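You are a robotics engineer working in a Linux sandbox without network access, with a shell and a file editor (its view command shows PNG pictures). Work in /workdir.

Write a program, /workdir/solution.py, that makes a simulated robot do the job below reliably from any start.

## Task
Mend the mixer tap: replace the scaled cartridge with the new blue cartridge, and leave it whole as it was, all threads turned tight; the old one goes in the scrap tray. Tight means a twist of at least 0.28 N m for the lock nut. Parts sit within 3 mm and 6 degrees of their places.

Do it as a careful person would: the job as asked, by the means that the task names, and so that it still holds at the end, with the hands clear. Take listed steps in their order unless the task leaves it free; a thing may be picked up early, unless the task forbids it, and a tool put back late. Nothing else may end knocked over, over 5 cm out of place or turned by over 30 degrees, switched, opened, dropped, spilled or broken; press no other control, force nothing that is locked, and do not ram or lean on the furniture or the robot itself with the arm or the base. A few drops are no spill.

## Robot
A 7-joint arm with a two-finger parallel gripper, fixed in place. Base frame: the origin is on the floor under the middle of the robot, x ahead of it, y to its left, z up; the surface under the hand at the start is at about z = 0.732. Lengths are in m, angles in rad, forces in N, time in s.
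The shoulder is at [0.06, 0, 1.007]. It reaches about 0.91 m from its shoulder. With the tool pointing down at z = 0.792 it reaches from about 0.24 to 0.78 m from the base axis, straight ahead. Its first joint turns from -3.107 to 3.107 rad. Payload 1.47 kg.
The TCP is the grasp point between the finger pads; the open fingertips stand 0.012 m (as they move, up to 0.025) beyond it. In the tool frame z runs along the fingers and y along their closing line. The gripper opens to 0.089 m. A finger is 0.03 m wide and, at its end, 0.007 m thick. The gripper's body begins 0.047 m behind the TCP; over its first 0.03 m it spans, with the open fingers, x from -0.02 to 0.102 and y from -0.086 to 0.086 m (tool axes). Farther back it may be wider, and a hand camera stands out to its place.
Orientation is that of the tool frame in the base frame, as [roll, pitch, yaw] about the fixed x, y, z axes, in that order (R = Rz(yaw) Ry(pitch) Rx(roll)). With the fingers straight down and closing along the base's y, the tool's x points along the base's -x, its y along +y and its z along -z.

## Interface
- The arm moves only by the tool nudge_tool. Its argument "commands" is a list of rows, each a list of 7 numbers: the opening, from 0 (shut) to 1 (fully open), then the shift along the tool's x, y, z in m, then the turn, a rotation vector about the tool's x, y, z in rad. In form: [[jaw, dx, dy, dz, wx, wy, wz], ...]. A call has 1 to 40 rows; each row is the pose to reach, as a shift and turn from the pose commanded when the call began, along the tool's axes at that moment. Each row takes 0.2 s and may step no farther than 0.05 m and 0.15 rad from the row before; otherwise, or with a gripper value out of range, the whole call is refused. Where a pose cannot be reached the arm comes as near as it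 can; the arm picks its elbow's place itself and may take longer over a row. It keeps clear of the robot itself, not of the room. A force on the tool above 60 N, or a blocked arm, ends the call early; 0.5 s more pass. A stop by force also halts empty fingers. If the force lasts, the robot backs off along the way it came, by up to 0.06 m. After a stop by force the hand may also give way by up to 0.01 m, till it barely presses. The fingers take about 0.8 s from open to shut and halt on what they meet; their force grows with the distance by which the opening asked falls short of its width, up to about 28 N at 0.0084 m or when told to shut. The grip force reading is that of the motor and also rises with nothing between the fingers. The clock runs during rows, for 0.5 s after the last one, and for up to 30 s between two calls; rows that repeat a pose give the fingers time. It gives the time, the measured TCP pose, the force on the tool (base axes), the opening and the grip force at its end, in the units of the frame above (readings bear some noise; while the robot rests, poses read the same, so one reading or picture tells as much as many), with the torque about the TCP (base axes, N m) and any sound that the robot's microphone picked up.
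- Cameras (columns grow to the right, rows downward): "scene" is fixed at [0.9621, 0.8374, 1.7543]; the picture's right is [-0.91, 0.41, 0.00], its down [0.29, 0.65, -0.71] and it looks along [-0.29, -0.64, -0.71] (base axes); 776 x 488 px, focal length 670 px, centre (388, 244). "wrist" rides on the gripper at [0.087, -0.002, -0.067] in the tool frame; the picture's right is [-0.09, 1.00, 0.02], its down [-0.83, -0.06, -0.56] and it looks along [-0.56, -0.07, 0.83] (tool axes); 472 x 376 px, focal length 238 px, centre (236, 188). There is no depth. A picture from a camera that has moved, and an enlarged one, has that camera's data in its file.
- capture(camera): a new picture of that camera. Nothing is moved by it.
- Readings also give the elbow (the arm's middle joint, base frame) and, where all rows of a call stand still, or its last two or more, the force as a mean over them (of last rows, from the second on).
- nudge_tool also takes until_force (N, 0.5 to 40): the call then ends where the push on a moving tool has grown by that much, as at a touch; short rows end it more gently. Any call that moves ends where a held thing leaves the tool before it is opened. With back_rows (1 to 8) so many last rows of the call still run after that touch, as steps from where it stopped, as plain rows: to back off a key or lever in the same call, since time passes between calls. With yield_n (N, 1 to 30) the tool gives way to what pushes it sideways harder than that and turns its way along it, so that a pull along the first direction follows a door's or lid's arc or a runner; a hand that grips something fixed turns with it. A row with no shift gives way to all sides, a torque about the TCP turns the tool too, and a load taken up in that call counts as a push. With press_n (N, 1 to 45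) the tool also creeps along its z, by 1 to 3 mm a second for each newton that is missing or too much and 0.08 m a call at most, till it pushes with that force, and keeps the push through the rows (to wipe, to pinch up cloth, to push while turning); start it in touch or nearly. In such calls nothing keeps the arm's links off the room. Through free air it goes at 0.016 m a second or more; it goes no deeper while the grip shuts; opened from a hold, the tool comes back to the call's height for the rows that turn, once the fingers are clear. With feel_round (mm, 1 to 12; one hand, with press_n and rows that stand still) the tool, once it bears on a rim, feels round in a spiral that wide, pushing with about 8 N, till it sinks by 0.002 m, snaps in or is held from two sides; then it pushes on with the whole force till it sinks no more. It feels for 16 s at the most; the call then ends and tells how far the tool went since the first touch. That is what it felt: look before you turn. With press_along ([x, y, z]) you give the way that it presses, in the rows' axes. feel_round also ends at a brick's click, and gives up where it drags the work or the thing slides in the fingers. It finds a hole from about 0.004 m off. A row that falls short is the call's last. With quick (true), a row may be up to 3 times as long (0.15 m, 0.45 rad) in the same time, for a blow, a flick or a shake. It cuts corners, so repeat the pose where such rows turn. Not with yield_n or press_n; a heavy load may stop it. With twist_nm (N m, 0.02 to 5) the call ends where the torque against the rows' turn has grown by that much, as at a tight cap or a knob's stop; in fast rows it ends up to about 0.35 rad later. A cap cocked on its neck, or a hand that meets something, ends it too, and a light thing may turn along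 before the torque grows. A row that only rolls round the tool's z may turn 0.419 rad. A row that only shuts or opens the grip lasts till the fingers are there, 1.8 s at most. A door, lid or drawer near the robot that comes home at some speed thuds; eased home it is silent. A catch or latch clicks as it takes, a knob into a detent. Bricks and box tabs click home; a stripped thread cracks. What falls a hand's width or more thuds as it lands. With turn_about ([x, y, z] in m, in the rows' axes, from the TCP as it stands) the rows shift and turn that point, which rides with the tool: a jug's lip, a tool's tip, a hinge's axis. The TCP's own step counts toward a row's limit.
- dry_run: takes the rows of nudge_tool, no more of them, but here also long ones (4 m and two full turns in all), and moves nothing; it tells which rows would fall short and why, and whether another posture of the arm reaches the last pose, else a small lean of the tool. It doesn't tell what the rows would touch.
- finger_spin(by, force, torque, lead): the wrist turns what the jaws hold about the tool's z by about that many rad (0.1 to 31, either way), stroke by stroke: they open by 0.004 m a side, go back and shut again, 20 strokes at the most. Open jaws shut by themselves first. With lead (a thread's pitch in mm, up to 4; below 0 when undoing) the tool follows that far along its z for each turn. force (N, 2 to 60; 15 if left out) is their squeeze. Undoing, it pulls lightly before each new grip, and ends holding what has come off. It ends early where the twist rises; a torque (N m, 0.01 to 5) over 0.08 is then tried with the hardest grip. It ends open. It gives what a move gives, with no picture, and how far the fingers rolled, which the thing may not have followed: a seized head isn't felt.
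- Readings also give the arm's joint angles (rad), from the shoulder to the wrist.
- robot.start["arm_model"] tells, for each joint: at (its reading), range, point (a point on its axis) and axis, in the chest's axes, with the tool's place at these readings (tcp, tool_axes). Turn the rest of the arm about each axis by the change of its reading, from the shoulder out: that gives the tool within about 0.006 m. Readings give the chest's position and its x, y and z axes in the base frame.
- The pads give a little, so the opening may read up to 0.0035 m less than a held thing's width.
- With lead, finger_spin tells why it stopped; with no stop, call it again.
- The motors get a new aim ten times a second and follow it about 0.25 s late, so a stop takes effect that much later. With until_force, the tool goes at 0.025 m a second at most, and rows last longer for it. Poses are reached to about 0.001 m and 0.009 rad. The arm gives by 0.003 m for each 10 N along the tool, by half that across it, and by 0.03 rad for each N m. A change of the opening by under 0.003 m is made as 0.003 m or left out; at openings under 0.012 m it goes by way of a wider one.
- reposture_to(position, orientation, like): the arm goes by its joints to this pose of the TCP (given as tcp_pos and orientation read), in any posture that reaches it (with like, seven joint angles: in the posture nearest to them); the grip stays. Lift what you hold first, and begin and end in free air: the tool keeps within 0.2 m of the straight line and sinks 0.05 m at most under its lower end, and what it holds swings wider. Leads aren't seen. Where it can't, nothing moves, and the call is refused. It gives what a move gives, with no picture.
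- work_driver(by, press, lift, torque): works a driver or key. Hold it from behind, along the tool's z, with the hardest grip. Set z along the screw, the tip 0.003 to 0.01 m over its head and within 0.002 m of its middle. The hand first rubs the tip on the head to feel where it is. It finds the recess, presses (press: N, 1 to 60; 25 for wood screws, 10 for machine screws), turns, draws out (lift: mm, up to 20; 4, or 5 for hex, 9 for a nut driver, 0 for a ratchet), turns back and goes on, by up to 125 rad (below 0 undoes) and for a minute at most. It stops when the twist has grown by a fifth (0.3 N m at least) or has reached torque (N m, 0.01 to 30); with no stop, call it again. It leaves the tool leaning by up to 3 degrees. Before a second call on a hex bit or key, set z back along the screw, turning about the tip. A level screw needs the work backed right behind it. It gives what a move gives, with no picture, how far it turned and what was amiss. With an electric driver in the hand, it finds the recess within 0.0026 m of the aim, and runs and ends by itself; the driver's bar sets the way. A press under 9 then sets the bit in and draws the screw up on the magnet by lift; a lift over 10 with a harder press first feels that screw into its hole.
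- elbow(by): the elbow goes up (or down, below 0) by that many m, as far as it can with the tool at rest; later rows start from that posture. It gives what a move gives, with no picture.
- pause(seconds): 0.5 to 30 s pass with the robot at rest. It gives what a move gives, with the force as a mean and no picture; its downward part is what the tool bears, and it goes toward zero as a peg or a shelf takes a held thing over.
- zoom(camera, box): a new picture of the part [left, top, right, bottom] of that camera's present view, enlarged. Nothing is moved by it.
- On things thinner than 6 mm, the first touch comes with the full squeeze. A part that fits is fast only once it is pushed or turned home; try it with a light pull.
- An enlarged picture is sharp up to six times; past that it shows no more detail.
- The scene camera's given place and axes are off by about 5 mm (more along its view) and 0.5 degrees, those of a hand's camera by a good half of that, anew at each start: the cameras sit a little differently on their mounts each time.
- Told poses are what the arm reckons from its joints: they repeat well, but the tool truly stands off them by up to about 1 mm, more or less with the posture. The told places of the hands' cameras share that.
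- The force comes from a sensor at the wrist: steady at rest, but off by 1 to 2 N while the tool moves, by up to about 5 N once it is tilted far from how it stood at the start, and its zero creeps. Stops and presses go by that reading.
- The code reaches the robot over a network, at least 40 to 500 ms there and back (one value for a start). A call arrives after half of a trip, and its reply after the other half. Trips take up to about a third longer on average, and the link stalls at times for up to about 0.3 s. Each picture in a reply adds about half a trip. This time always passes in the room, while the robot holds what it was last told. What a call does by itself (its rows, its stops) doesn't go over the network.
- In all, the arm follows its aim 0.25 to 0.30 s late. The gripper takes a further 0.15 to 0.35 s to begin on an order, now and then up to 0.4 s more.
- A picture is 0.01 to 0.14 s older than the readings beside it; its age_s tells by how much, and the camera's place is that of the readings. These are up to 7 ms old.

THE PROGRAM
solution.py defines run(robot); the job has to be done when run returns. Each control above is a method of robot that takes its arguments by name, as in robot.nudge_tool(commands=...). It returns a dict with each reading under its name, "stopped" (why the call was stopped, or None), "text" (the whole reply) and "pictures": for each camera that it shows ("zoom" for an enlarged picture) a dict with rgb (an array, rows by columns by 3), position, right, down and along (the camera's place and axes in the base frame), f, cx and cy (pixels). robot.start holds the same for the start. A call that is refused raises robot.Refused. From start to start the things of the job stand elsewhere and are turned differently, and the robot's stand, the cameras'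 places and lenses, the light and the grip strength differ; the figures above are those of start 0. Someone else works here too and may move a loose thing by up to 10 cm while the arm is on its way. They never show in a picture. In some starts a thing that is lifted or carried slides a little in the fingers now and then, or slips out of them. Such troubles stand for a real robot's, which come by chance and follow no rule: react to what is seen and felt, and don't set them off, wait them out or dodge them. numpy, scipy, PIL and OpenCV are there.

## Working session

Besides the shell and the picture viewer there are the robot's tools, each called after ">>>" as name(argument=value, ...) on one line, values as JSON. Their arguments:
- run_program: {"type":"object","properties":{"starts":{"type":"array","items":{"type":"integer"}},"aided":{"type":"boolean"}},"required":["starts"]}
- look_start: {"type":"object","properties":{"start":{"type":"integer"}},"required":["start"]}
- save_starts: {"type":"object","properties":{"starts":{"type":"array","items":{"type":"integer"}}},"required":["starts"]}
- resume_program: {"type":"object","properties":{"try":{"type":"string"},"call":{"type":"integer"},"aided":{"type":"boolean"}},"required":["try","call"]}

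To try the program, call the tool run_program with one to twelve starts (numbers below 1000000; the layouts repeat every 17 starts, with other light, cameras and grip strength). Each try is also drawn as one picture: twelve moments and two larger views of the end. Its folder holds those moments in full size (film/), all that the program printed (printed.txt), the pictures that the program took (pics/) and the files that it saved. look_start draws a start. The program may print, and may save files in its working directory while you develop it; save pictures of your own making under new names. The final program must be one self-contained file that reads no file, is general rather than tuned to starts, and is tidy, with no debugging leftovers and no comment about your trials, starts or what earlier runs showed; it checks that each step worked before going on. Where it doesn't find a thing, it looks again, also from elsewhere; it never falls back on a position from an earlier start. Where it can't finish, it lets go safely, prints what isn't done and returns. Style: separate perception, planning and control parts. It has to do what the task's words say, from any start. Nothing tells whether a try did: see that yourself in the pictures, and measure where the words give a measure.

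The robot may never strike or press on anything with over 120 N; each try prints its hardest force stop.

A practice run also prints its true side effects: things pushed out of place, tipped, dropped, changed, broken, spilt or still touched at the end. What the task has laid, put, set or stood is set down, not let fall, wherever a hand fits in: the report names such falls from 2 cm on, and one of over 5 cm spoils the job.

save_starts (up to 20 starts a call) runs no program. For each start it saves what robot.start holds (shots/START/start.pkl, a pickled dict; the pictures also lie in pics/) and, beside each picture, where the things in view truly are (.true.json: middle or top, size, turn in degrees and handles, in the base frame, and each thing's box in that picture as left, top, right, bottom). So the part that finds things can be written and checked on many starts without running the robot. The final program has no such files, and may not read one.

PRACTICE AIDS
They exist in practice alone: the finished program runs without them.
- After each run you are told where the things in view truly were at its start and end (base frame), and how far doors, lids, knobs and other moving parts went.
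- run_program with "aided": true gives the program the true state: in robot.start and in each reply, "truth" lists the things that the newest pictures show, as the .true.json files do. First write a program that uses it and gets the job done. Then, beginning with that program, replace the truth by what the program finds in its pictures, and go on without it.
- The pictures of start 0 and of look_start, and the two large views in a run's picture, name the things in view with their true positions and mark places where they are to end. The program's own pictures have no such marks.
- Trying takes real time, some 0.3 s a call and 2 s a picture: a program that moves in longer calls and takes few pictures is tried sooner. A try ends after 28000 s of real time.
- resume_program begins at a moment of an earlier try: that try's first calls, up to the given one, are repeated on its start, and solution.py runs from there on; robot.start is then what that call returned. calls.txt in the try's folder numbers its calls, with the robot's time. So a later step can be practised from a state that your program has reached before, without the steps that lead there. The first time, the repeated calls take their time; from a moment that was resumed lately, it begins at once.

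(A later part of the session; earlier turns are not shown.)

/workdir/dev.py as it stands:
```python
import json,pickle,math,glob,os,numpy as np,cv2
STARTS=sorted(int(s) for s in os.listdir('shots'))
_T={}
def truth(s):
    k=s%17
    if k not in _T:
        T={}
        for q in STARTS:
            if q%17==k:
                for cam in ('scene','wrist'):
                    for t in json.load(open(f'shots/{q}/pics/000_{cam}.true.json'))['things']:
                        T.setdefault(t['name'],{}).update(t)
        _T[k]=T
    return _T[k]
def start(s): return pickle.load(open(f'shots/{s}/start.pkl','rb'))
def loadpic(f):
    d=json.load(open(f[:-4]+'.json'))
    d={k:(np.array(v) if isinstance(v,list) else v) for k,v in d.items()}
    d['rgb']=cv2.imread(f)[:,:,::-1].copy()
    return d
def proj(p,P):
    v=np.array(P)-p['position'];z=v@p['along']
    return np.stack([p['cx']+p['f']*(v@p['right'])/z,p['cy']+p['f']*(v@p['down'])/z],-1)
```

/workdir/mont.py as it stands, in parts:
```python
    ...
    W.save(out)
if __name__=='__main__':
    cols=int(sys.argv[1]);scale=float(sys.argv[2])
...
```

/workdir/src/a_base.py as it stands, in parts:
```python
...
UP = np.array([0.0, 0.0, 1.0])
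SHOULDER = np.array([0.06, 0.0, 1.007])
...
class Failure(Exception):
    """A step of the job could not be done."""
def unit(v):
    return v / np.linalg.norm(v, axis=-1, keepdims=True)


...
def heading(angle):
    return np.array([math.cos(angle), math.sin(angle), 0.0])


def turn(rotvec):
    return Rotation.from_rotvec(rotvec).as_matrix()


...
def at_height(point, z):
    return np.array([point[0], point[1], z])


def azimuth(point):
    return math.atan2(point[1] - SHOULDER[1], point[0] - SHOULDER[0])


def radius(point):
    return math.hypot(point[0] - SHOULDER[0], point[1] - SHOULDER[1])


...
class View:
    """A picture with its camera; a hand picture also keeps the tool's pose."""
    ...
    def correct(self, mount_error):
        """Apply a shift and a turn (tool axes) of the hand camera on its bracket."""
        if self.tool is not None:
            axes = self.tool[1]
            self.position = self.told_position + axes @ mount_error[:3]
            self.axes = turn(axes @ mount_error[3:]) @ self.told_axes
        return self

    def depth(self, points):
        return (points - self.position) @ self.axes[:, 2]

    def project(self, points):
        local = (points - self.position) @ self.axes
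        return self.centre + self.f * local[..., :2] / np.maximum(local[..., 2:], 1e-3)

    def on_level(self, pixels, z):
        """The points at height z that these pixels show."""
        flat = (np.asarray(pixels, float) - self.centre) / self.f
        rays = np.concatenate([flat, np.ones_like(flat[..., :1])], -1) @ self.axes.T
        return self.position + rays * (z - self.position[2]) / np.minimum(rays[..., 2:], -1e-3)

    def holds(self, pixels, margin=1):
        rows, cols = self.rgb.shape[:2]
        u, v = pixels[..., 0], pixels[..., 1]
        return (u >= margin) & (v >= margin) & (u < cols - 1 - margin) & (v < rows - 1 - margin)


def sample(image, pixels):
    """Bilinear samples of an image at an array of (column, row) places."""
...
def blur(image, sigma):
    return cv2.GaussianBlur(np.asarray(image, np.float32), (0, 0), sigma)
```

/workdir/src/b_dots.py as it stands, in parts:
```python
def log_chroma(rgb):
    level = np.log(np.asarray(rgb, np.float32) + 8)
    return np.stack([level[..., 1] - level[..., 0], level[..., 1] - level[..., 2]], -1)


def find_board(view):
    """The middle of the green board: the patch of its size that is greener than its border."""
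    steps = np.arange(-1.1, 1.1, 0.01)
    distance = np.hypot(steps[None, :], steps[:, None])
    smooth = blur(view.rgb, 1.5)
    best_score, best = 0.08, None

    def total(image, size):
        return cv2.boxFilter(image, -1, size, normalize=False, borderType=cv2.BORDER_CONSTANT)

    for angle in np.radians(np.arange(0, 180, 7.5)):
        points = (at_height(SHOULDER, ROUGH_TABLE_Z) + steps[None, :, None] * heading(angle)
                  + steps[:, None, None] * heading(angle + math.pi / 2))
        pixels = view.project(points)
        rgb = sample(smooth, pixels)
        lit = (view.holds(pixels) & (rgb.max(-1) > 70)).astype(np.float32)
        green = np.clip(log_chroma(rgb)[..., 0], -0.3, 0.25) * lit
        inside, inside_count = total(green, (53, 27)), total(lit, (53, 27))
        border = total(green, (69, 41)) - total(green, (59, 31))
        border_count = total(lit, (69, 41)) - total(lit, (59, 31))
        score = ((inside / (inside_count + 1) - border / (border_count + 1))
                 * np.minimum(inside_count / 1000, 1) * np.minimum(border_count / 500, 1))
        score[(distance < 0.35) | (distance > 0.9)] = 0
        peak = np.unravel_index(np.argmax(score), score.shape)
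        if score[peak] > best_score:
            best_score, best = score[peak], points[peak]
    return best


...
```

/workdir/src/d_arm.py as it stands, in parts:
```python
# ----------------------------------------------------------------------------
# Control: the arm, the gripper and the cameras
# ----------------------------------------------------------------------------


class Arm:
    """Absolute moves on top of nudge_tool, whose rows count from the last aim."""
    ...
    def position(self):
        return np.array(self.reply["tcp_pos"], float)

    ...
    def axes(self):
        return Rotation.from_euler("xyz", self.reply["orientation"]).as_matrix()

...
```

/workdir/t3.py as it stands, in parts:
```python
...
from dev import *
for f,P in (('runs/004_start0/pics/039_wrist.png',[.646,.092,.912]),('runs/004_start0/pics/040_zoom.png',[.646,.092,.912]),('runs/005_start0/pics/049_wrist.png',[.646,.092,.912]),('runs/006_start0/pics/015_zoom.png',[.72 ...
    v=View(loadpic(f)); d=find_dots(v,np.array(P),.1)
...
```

View /workdir/pics/a.png

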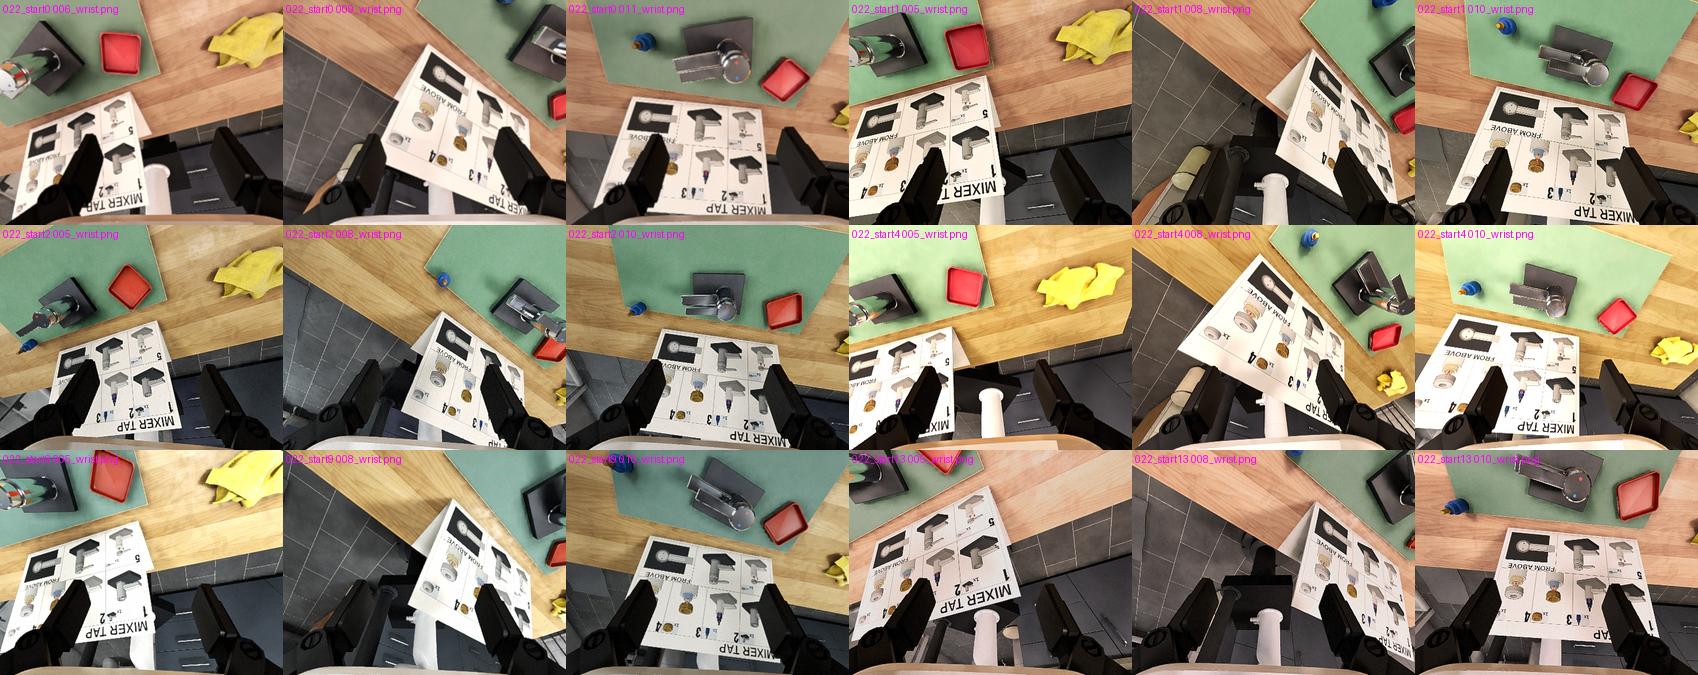

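```bash
cd /workdir && cat > src/a_parts.py <<'E'
# ----------------------------------------------------------------------------
# The tap's make. Sizes are nominal; the scale of the tap at hand is measured.
# ----------------------------------------------------------------------------

DOT_RADIUS, DOT_GAP = 0.0018, 0.02512
HUB_TOP, RIM = 0.168, 0.120
HANDLE_LENGTH = 0.094
PITCH = 0.0015
BOARD_THICKNESS = 0.010
TRAY_RADIUS, TRAY_HEIGHT, TRAY_FLOOR = 0.068, 0.021, 0.004


@dataclass
class Pose:
    """The middle of a part's underside, and its axes: z up, x along a handle."""
    position: np.ndarray
    axes: np.ndarray

    @staticmethod
    def upright(position, yaw=0.0):
        return Pose(np.array(position, float), turn(yaw * UP))

    @property
    def yaw(self):
        return math.atan2(self.axes[1, 0], self.axes[0, 0])

    @property
    def tilt(self):
        return math.acos(np.clip(self.axes[2, 2], -1, 1))

    def apply(self, points):
        return self.position + np.asarray(points) @ self.axes.T

    def __mul__(self, other):
        return Pose(self.apply(other.position), self.axes @ other.axes)

    def inverse(self):
        return Pose(-self.axes.T @ self.position, self.axes.T)


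@dataclass
class Part:
    name: str
    radius: float       # of its widest round
    height: float
    grip_width: float
    grip_height: float  # of the fingertips over its foot
    seat: float         # height of its foot over the board when it is in place
    pose: Pose = None   # where it was last seen, out of the hand


def make_parts(scale):
    table = [("lever", 0.023, 0.024, 0.046, 0.004, 0.144),
             ("dome", 0.026, 0.022, 0.052, 0.003, 0.120),
             ("nut", 0.0208, 0.020, 0.041, 0.009, 0.114),
             ("old cartridge", 0.018, 0.086, 0.025, 0.048, 0.075),
             ("new cartridge", 0.018, 0.086, 0.025, 0.048, 0.075)]
    return [Part(name, *(scale * size for size in sizes)) for name, *sizes in table]

E
python3 - <<'E'
import re
s=open('/workdir/src/b_dots.py').read()
s=s.replace('"""The middle of the green board: the patch of its size that is greener than its border."""','"""The rough pose of the board: the patch of its size that is greener than its border."""')
s=s.replace("best_score, best = score[peak], points[peak]","best_score, best = score[peak], Pose.upright(points[peak], angle)")
open('/workdir/src/b_dots.py','w').write('''# ----------------------------------------------------------------------------
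# Perception
# ----------------------------------------------------------------------------


'''+s)
E
cat > src/b_map.py <<'E'
def lever_dots(hub, yaw, gap):
    across = heading(yaw - math.pi / 2) * gap / 2
    return np.array([hub + across, hub - across])


def calibrate(sightings, guess, hub_z=None):
    """Fit hub (3), handle yaw, dot gap and the hand camera's mount error (6) to the dots seen."""
    def residuals(x):
        terms = [x[5:8] / 0.004, x[8:] / 0.006, [] if hub_z is None else [(x[2] - hub_z) / 5e-5]]
        for view, pixels in sightings:
            miss = view.correct(x[5:]).project(lever_dots(x[:3], x[3], x[4])) - pixels
            terms.append(miss.ravel() * view.depth(x[:3]) / view.f / 2e-4)
        return np.concatenate(terms)

    return optimize.least_squares(residuals, guess, x_scale=0.001, loss="soft_l1").x


def red_mask(rgb):
    red, green, blue = np.moveaxis(np.asarray(rgb, np.float32), -1, 0)
    return (red > 1.6 * green + 10) & (green - blue < 0.33 * (red - blue))


def blue_mask(rgb):
    red, green, blue = np.moveaxis(np.asarray(rgb, np.float32), -1, 0)
    return (blue > 1.7 * red + 12) & (blue > 1.15 * green + 5)


def coloured_things(view, mask, z, least_area):
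    """Middles, at height z, of the patches of a mask; the largest comes first."""
    labels, count = ndimage.label(ndimage.binary_opening(mask))
    found = []
    for index in range(1, count + 1):
        rows, cols = np.nonzero(labels == index)
        if len(rows) < 12:
            continue
        outline = view.on_level(cv2.convexHull(np.c_[cols, rows].astype(np.float32))[:, 0], z)
        moments = cv2.moments((1000 * outline[:, :2]).astype(np.float32))
        if least_area < moments["m00"] * 1e-6 < 12 * least_area:
            middle = np.array([moments["m10"], moments["m01"]]) / moments["m00"] / 1000
            found.append((moments["m00"], at_height(middle, z)))
    return [middle for _, middle in sorted(found, key=lambda item: -item[0])]


def ground_masks(view, board):
    """Which pixels have the colour of the board, and which that of the table round it."""
    rgb = blur(view.rgb, 1.0)
    chroma, brightness = log_chroma(rgb), rgb.mean(-1)
    pixels = np.moveaxis(np.indices(brightness.shape)[::-1], 0, -1)
    local = np.abs(board.inverse().apply(view.on_level(pixels, board.position[2])))
    beyond = np.maximum(local[..., 0] - 0.28, local[..., 1] - 0.14)
    warmth = chroma[..., 1] - chroma[..., 0]
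    on_board = (beyond < -0.03) & (brightness > 60) & (chroma[..., 0] > 0)
    on_table = (beyond > 0.03) & (beyond < 0.2) & (brightness > 60) & (warmth > 0.25)
    masks = []
    for region, spread in ((on_board, (0.14, 0.13)), (on_table, (0.17, 0.24))):
        if region.sum() < 200:
            masks.append(np.zeros(brightness.shape, bool))
            continue
        typical = np.median(chroma[region], 0)
        masks.append((np.linalg.norm((chroma - typical) / spread, axis=-1) < 1)
                     & (brightness > 0.45 * np.median(brightness[region])))
    green, wood = masks
    greenness = np.median(chroma[green][:, 0]) if green.any() else 0
    warmness = np.median(warmth[wood]) if wood.any() else 0
    return green & (chroma[..., 0] > 0.4 * greenness), wood & (warmth > 0.55 * warmness)


class TableMap:
    """A grid that tells where bare board and bare table were seen."""
    CELL, HALF = 0.004, 150

    def __init__(self, views, board):
        self.board_z = board.position[2]
        self.corner = board.position[:2] - self.CELL * self.HALF
        steps = self.CELL * np.arange(2 * self.HALF + 1)
        self.cells = self.corner + np.stack(np.meshgrid(steps, steps), -1)
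        layers = np.zeros((2,) + self.cells.shape[:2], bool)
        for view in views:
            for layer, mask, drop in zip(layers, ground_masks(view, board), (0, BOARD_THICKNESS)):
                level = np.full(layer.shape + (1,), self.board_z - drop)
                pixels = view.project(np.concatenate([self.cells, level], -1))
                layer |= view.holds(pixels) & (sample(mask.astype(np.float32), pixels) > 0.5)
        self.board = largest_patch(ndimage.binary_opening(layers[0], iterations=2))
        self.table = ndimage.binary_opening(layers[1] & ~self.board, iterations=2)
        self.bare = largest_patch(ndimage.binary_closing(self.board | self.table, iterations=2))
        self.on_board = np.zeros(self.board.shape, np.uint8)
        if self.board.any():
            box = cv2.boxPoints(cv2.minAreaRect(np.argwhere(self.board)[:, ::-1].copy()))
            cv2.fillConvexPoly(self.on_board, np.int32(np.round(box)), 1)

    def read(self, layer, points):
        return sample(layer.astype(np.float32), (points[..., :2] - self.corner) / self.CELL)

    def support(self, point):
        """The height of the ground at a point."""
        return self.board_z - BOARD_THICKNESS * float(self.read(self.on_board, point) < 0.5)

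    def distance_from(self, mask):
        """Signed distance from the cells of a mask."""
        return self.CELL * (ndimage.distance_transform_edt(~mask)
                            - ndimage.distance_transform_edt(mask))

    def near_line(self, start, end, reach):
        along = end[:2] - start[:2]
        share = np.clip((self.cells - start[:2]) @ along / (along @ along + 1e-12), 0, 1)
        return np.linalg.norm(self.cells - start[:2] - share[..., None] * along, axis=-1) < reach


def largest_patch(mask):
    labels, count = ndimage.label(mask)
    return labels == 1 + np.argmax(np.bincount(labels.ravel())[1:]) if count else mask

E
cat > src/c_plan.py <<'E'
# ----------------------------------------------------------------------------
# Planning
# ----------------------------------------------------------------------------

WRIST_REACH = 0.612     # from the shoulder, with the elbow still well over the leaflet


def box_points(x_low, x_high, y_half):
    xs = np.linspace(x_low, x_high, 2 + int((x_high - x_low) / 0.02))
    ys = np.linspace(-y_half, y_half, 2 + int(y_half / 0.01))
    return np.array([[x, y, 0] for x in xs for y in ys])


HAND_OUTLINE = box_points(-0.045, 0.11, 0.086)


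def wrist_distance(point, lean=0.0):
    """Distance from the shoulder to the wrist, for a tool that leans outwards."""
    out = radius(point) - 0.247 * math.sin(lean) - 0.076 * math.cos(lean)
    up = point[2] + 0.247 * math.cos(lean) - 0.076 * math.sin(lean) - SHOULDER[2]
    return math.hypot(out, up)


def lean_needed(point):
    for lean in np.radians([0, 10, 15, 20, 25, 30, 35]):
        if wrist_distance(point, lean) < WRIST_REACH + 0.006:
            return float(lean)
    raise Failure("a thing lies out of reach")


class Planner:
    """Chooses spots and tool headings that keep the hand clear of all else."""

    def __init__(self, ground, tap, scale, tray, cartridge):
        self.ground, self.scale = ground, scale
        known = (ground.near_line(tap.apply([-0.02, 0, 0]), tap.apply([0.06, 0, 0]), 0.10)
                 | ground.near_line(tray, tray, TRAY_RADIUS + 0.015)
                 | ground.near_line(cartridge, cartridge, 0.05))
        self.unknown = ~ground.bare & ~known
        self.step_clearance = np.abs(ground.distance_from(ground.on_board > 0))

    def clearances(self, tap, tray, others):
        """Distances from what stands in the way of the hand's body, and of the fingers."""
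        ground, scale = self.ground, self.scale
        spout_end = tap.apply([0.105 * scale, 0, 0])
        tall = self.unknown | ground.near_line(tap.position, spout_end, 0.028 * scale)
        local = np.abs((ground.cells - tap.apply([0.02 * scale, 0, 0])[:2]) @ tap.axes[:2, :2])
        low = (local[..., 0] < 0.08 * scale) & (local[..., 1] < 0.064 * scale)
        if tray is not None:
            low |= ground.near_line(tray, tray, TRAY_RADIUS)
        for part in others:
            far_end = {"lever": [HANDLE_LENGTH * scale - 0.01, 0, 0]}.get(part.name, part.height * UP)
            covered = ground.near_line(part.pose.position, part.pose.apply(far_end), part.radius)
            low |= covered
            if part.height > 0.05:
                tall |= covered
        return ground.distance_from(tall), ground.distance_from(tall | low)

    def room(self, field, spots, yaw_offset, outline):
        """The least clearance of an outline at each spot, turned from the outward heading."""
        yaws = np.arctan2(*(spots - SHOULDER).T[1::-1]) + yaw_offset
        c, s = np.cos(yaws)[:, None], np.sin(yaws)[:, None]
        x, y = outline[:, 0], outline[:, 1]
        points = spots[:, None, :2] + np.stack([c * x - s * y, s * x + c * y], -1)
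        return self.ground.read(field, points).min(1)

    def parking_spot(self, part, tap, tray, others):
        """A free and level spot for a part, and the tool's yaw there."""
        tall, low = self.clearances(tap, tray, others)
        cells = self.ground.cells[::2, ::2].reshape(-1, 2)
        spots = np.c_[cells, np.full(len(cells), self.ground.board_z)]
        distance = np.linalg.norm(spots - tap.position, axis=1)
        radii = np.linalg.norm(cells - SHOULDER[:2], axis=1)
        keep = (distance < 0.48) & (radii > 0.42) & (radii < WRIST_REACH + 0.07)
        keep &= self.ground.read(low, spots) > part.radius
        spots, distance = spots[keep], distance[keep]
        foot = box_points(-part.radius, part.radius, part.radius)
        if part.name == "lever":
            foot = np.vstack([foot, box_points(0, HANDLE_LENGTH * self.scale, 0.012)])
        fingers = np.vstack([foot, box_points(-0.017, 0.017, part.radius + 0.025)])
        comfort = 0.012 * self.ground.read(self.ground.on_board, spots) - 0.05 * distance
        best_score, best = -np.inf, None
        for offset in np.radians(np.arange(-135, 136, 22.5)):
            room = np.min([self.room(tall, spots, offset, HAND_OUTLINE),
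                           self.room(low, spots, offset, fingers),
                           self.room(self.step_clearance, spots, offset, foot) * 3 - 0.01], 0)
            score = np.where(room > 0.005, np.minimum(room, 0.035) + comfort, -np.inf)
            if len(score) and score.max() - 0.001 * abs(offset) > best_score:
                best_score, best = score.max() - 0.001 * abs(offset), (spots[score.argmax()], offset)
        if best is None:
            raise Failure(f"no free spot for the {part.name}")
        spot, offset = best
        return at_height(spot, self.ground.support(spot)), azimuth(spot) + offset

    def approach(self, point, width, tap, tray, others):
        """The tool's yaw and lean for gripping or setting down something round at a point."""
        lean = lean_needed(point)
        tall, low = self.clearances(tap, tray, others)
        fingers = box_points(-0.017, 0.017, width / 2 + 0.02)
        offsets = np.radians(np.arange(-30, 31, 15) if lean else np.arange(-135, 136, 15))
        scores = []
        for offset in offsets:
            room = min(self.room(tall, point[None], offset, HAND_OUTLINE)[0] + 0.01,
                       self.room(low, point[None], offset, fingers)[0] * 2, 0.04)
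            scores.append(room - 0.003 * abs(offset))
        return azimuth(point) + offsets[np.argmax(scores)], lean

E
cat > lib.py <<'E'
import os,pickle
from dev import *
_D=os.path.dirname(os.path.abspath(__file__))
for _f in open(_D+'/src/order.txt').read().split():
    exec(compile(open(f'{_D}/src/{_f}').read(),_f,'exec'))
np.set_printoptions(precision=4,suppress=True,linewidth=200)
def mkview(d):
    v=View.__new__(View); v.__dict__.update(d); return v
def tile(ims,cols,out='pics/a.png'):
    h=max(i.shape[0] for i in ims);w=max(i.shape[1] for i in ims)
    ims=[np.pad(i,((0,h-i.shape[0]),(0,w-i.shape[1]),(0,0))) for i in ims]
    ims+=[ims[0]*0]*(-len(ims)%cols)
    cv2.imwrite(out,np.vstack([np.hstack(ims[i:i+cols]) for i in range(0,len(ims),cols)])[:,:,::-1])
E
echo "a_base.py a_parts.py b_dots.py b_map.py c_plan.py d_arm.py" > src/order.txt
cat > t4.py <<'E'
from lib import *
import time
ims=[]
for s in (0,1,2,4,9,13):
    r=pickle.load(open(f'runs/022_start{s}/rec.pkl','rb')); x=r['x']; sc=x[4]/DOT_GAP
    views=[mkview(v).correct(x[5:]) for v in r['survey']]
    board=find_board(View(start(s)['pictures']['scene'])); zb=x[2]-HUB_TOP*sc; board.position[2]=zb
    t=time.time()
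    g=TableMap(views,board); tap=Pose.upright(at_height(x,zb),x[3]); T=truth(s)
    tray=np.array(T['scrap tray']['top']); parts=make_parts(sc); new=parts[4]; new.pose=Pose.upright(at_height(T['blue cartridge']['centre'],zb))
    pl=Planner(g,tap,sc,tray,new.pose.position); others=[new]
    im=np.zeros(g.board.shape+(3,),np.uint8); im[g.bare]=(90,90,90); im[g.table]=(200,150,90); im[g.board]=(60,160,90); im[pl.unknown]=(120,0,0)
    im=cv2.resize(im,None,fx=2,fy=2,interpolation=0); px=lambda P:np.int32((np.array(P)[...,:2]-g.corner)/g.CELL*2)
    def hand(p,yaw,col): cv2.polylines(im,[px(Pose.upright(p,yaw).apply([[-.045,-.086,0],[.11,-.086,0],[.11,.086,0],[-.045,.086,0]]))],True,col,1)
    for p,col in zip(parts[:3],((255,255,255),(0,255,255),(255,255,0))):
        try: spot,yaw=pl.parking_spot(p,tap,tray,others)
        except Failure as e: print(e); continue
        p.pose=Pose.upright(spot,yaw); others.append(p); hand(spot,yaw,col); cv2.circle(im,px(spot),int(p.radius/g.CELL*2),col,-1)
    yaw,lean=pl.approach(new.pose.position+.07*UP,.036,tap,tray,others[1:]); hand(new.pose.position,yaw,(0,0,255))
    print(s,'zb err',round(zb-T['blue cartridge']['foot_top_z'][0],4),'lean',lean,time.time()-t,[coloured_things(v,red_mask(v.rgb),zb+.015,.004)[:1]-tray if coloured_things(v,red_mask(v.rgb),zb+.015,.004) else None for v in views][2],[np.round(np.array(coloured_things(v,blue_mask(v.rgb),zb+.035,.0005))[:1]-T['blue cartridge']['centre'],3).tolist() for v in views if coloured_things(v,blue_mask(v.rgb),zb+.035,.0005)])
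    ims.append(im[::-1][30:-30,30:-30])
tile(ims,3)
E
python3 t4.py
```

```text
0 zb err 0.0002 lean 0.0 0.4015078544616699 [[0.0008 0.0002 0.0112]] [[[0.002, -0.005, -0.008]]]
1 zb err 0.0 lean 0.17453292519943295 0.36939072608947754 [[-0.0006 -0.0001  0.011 ]] [[[0.003, -0.002, -0.004]]]
2 zb err 0.0003 lean 0.0 0.5263857841491699 [[0.0004 0.0005 0.0113]] [[[0.003, -0.019, -0.003]], [[0.001, 0.001, -0.003]], [[0.007, -0.009, -0.003]]]
4 zb err -0.0004 lean 0.0 0.3603029251098633 [[ 0.0007 -0.0003  0.0106]] [[[-0.004, -0.001, -0.003]], [[0.008, -0.004, -0.003]]]
9 zb err 0.0003 lean 0.17453292519943295 0.36071014404296875 [[0.0004 0.0004 0.0113]] [[[0.007, -0.005, -0.005]]]
13 zb err 0.0003 lean 0.0 0.3418276309967041 [[ 0.0006 -0.0008  0.0113]] [[[0.007, -0.002, -0.007]]]
```

View /workdir/pics/a.png

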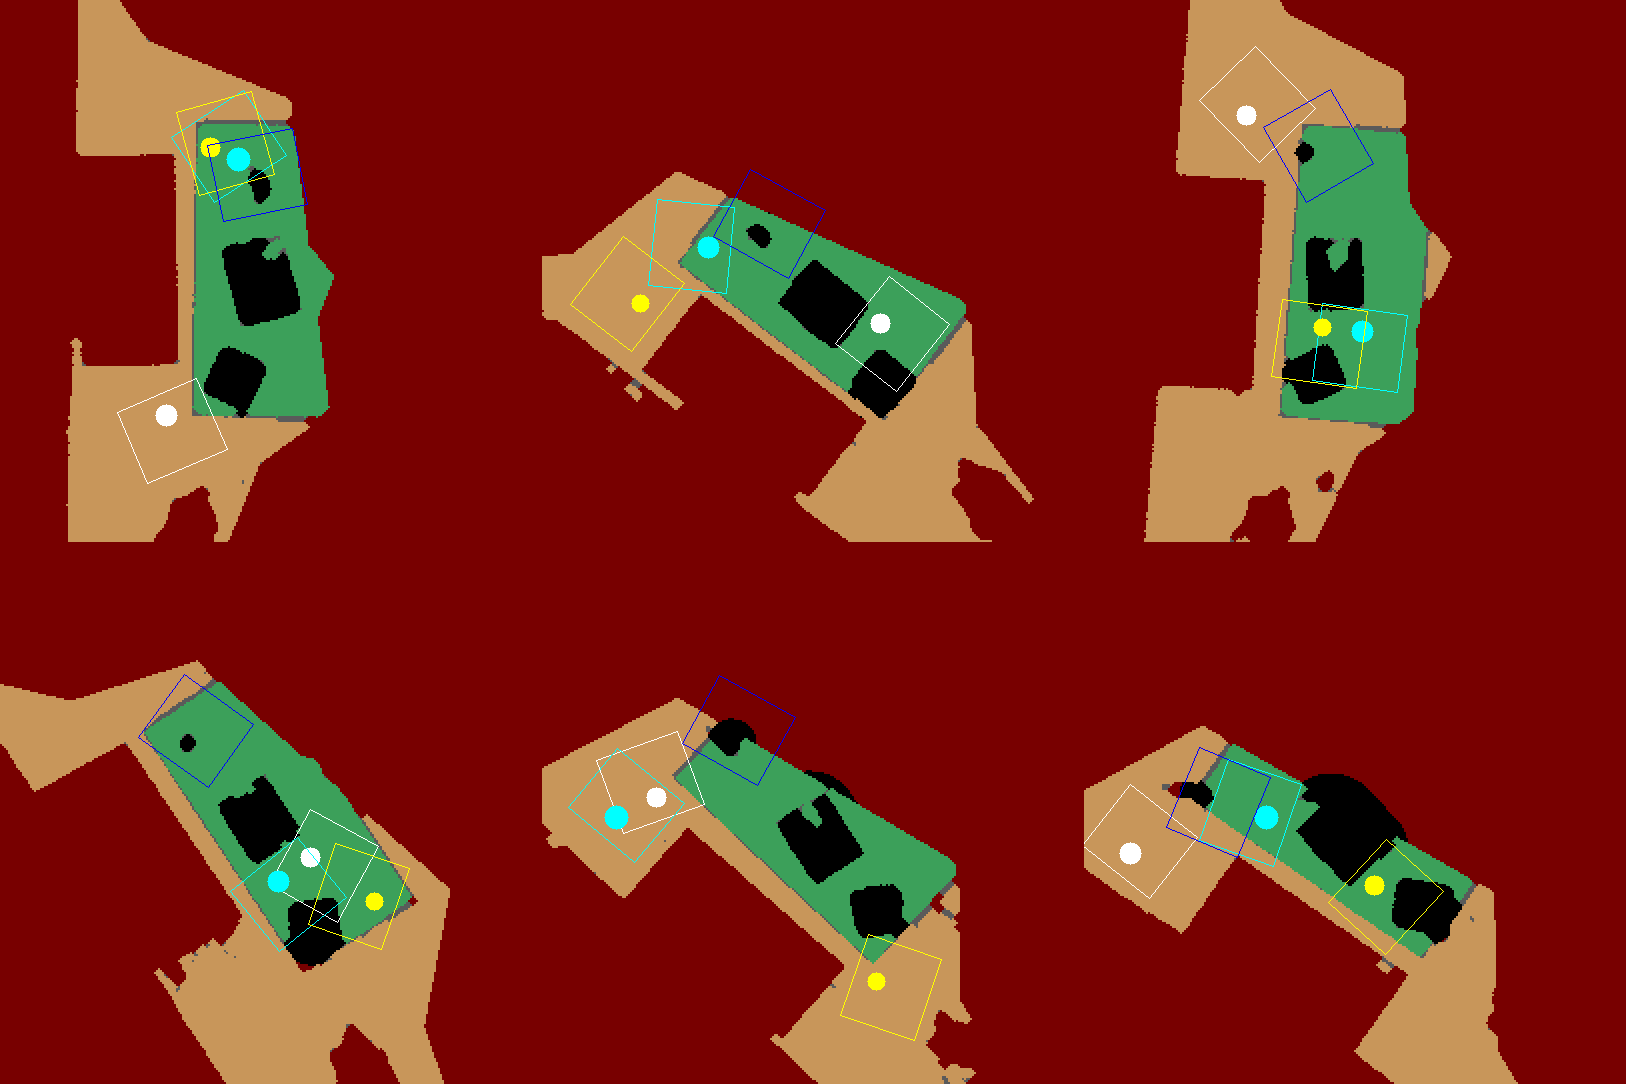

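```bash
cd /workdir && cat > t5.py <<'E'
from lib import *
r=pickle.load(open('runs/022_start0/rec.pkl','rb')); X=r['x']; print(X, X[4]/DOT_GAP)
w=View(start(0)['pictures']['wrist']); st=start(0); R0=Rotation.from_euler('xyz',st['orientation']).as_matrix()
MP=R0.T@(w.position-np.array(st['tcp_pos'])); MA=R0.T@w.axes
def hv(f,err=X[5:]):
    p=loadpic(f); t=View(p); ax=t.axes@MA.T
    return View(p,(t.position-ax@MP,ax)).correct(err)
def hough(v,c,rs,hs):
    g=blur(v.rgb,1.0); gx=cv2.Sobel(g,-1,1,0)/8; gy=cv2.Sobel(g,-1,0,1)/8
    a=np.linspace(0,2*np.pi,72,endpoint=False); e=np.c_[np.cos(a),np.sin(a),0*a]; t=np.c_[-np.sin(a),np.cos(a),0*a]
    P=c+rs[None,:,None,None]*e+hs[:,None,None,None]*UP
    uv=v.project(P); d=unit(v.project(P+1e-4*t)-uv)
    m=np.linalg.norm(sample(gx,uv)*d[...,1:]-sample(gy,uv)*d[...,:1],axis=-1)
    al=np.linalg.norm(sample(gx,uv)*d[...,:1]+sample(gy,uv)*d[...,1:],axis=-1)
    return (np.tanh(np.maximum(m-2*al,0)/8)*v.holds(uv)).mean(-1)
if __name__=='__main__':
  zb=.742; A=at_height(X,zb); ims=[]
  for f,c,h0,h1 in (('004_start0/pics/040_zoom',A,.12,.175),('006_start0/pics/021_zoom',A,.11,.17),('007_start0/pics/040_zoom',np.array([.570,.380,zb]),-.003,.03),('007_start0/pics/045_zoom',A,.11,.17),('010_start0/pics/121_zoom',A,.105,.17),('011_start0/pics/149_zoom',np.array([.641,.292,zb]),-.003,.09)):
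    v=hv(f'runs/{f}.png'); rs=np.arange(.003,.029,.0002); hs=np.arange(h0,h1,.0003)
    side=np.cross(UP,unit(at_height(c-v.position,0)))
    best=max(((np.sort(hough(v,c+k*side,rs,hs).ravel())[-60:].sum(),k) for k in np.arange(-.0015,.0016,.00025)))
    c=c+best[1]*side
    H=hough(v,c,rs,hs); pk=np.argwhere((H==ndimage.maximum_filter(H,(5,5)))&(H>.22)); pk=sorted(pk,key=lambda p:-H[tuple(p)])[:9]
    print(f,round(best[1],4),[(round(rs[j]*1000,1).item(),round(hs[i]*1000,1).item(),round(float(H[i,j]),2)) for i,j in pk])
    im=cv2.resize(v.rgb,None,fx=1.2,fy=1.2,interpolation=cv2.INTER_CUBIC)
    for k,(i,j) in enumerate(pk):
        a=np.linspace(0,2*np.pi,40); uv=(v.project(c+rs[j]*np.c_[np.cos(a),np.sin(a),0*a]+hs[i]*UP)+.5)*1.2-.5
        for q in uv: cv2.circle(im,np.int32(np.round(q)),1,(255,0,255),-1)
        cv2.putText(im,str(k),np.int32(uv[(k*4)%40]),0,.5,(0,255,255),1)
    ims.append(im)
  tile(ims,3)
E
python3 t5.py
```

```text
[ 0.6465  0.0914  0.9101  1.8356  0.0251 -0.0006  0.0023 -0.0013  0.0021  0.     -0.0002] 0.9992792103855648
004_start0/pics/040_zoom 0.0 [(20.4, 168.0, 0.83), (23.2, 165.0, 0.78), (3.4, 125.1, 0.49), (26.0, 134.4, 0.38), (4.4, 126.9, 0.36), (26.4, 137.1, 0.31), (26.2, 160.8, 0.31), (4.2, 123.3, 0.3), (23.4, 147.0, 0.3)]
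006_start0/pics/021_zoom -0.0005 [(26.2, 137.0, 0.85), (25.8, 135.2, 0.81), (9.0, 142.1, 0.76), (7.4, 144.2, 0.7), (24.6, 139.1, 0.68), (24.6, 137.9, 0.65), (25.0, 133.1, 0.61), (19.0, 141.8, 0.59), (18.0, 146.6, 0.56)]
007_start0/pics/040_zoom 0.0 [(8.8, 23.4, 0.99), (7.6, 20.1, 0.83), (8.2, 19.2, 0.77), (26.0, 17.1, 0.75), (20.6, 19.8, 0.73), (20.0, 24.0, 0.73), (25.0, 14.1, 0.68), (19.0, 21.6, 0.67), (20.6, 25.2, 0.65)]
007_start0/pics/045_zoom -0.0008 [(12.8, 135.2, 0.82), (19.4, 135.8, 0.72), (11.4, 134.3, 0.67), (12.0, 133.7, 0.63), (26.2, 119.6, 0.62), (26.4, 123.2, 0.53), (26.0, 121.7, 0.53), (26.8, 124.1, 0.53), (7.4, 134.6, 0.49)]
010_start0/pics/121_zoom -0.0008 [(20.2, 118.8, 0.84), (25.6, 118.8, 0.8), (26.0, 117.6, 0.8), (26.2, 118.8, 0.79), (12.6, 132.6, 0.77), (18.8, 117.9, 0.71), (19.4, 120.3, 0.71), (19.6, 116.1, 0.7), (12.0, 135.3, 0.59)]
011_start0/pics/149_zoom 0.0008 [(3.8, 86.4, 0.87), (7.4, 69.9, 0.7), (11.4, 60.9, 0.68), (17.8, 41.4, 0.68), (18.0, 40.2, 0.66), (12.4, 59.1, 0.65), (5.0, 84.9, 0.57), (7.0, 59.7, 0.56), (18.0, 9.9, 0.49)]
```

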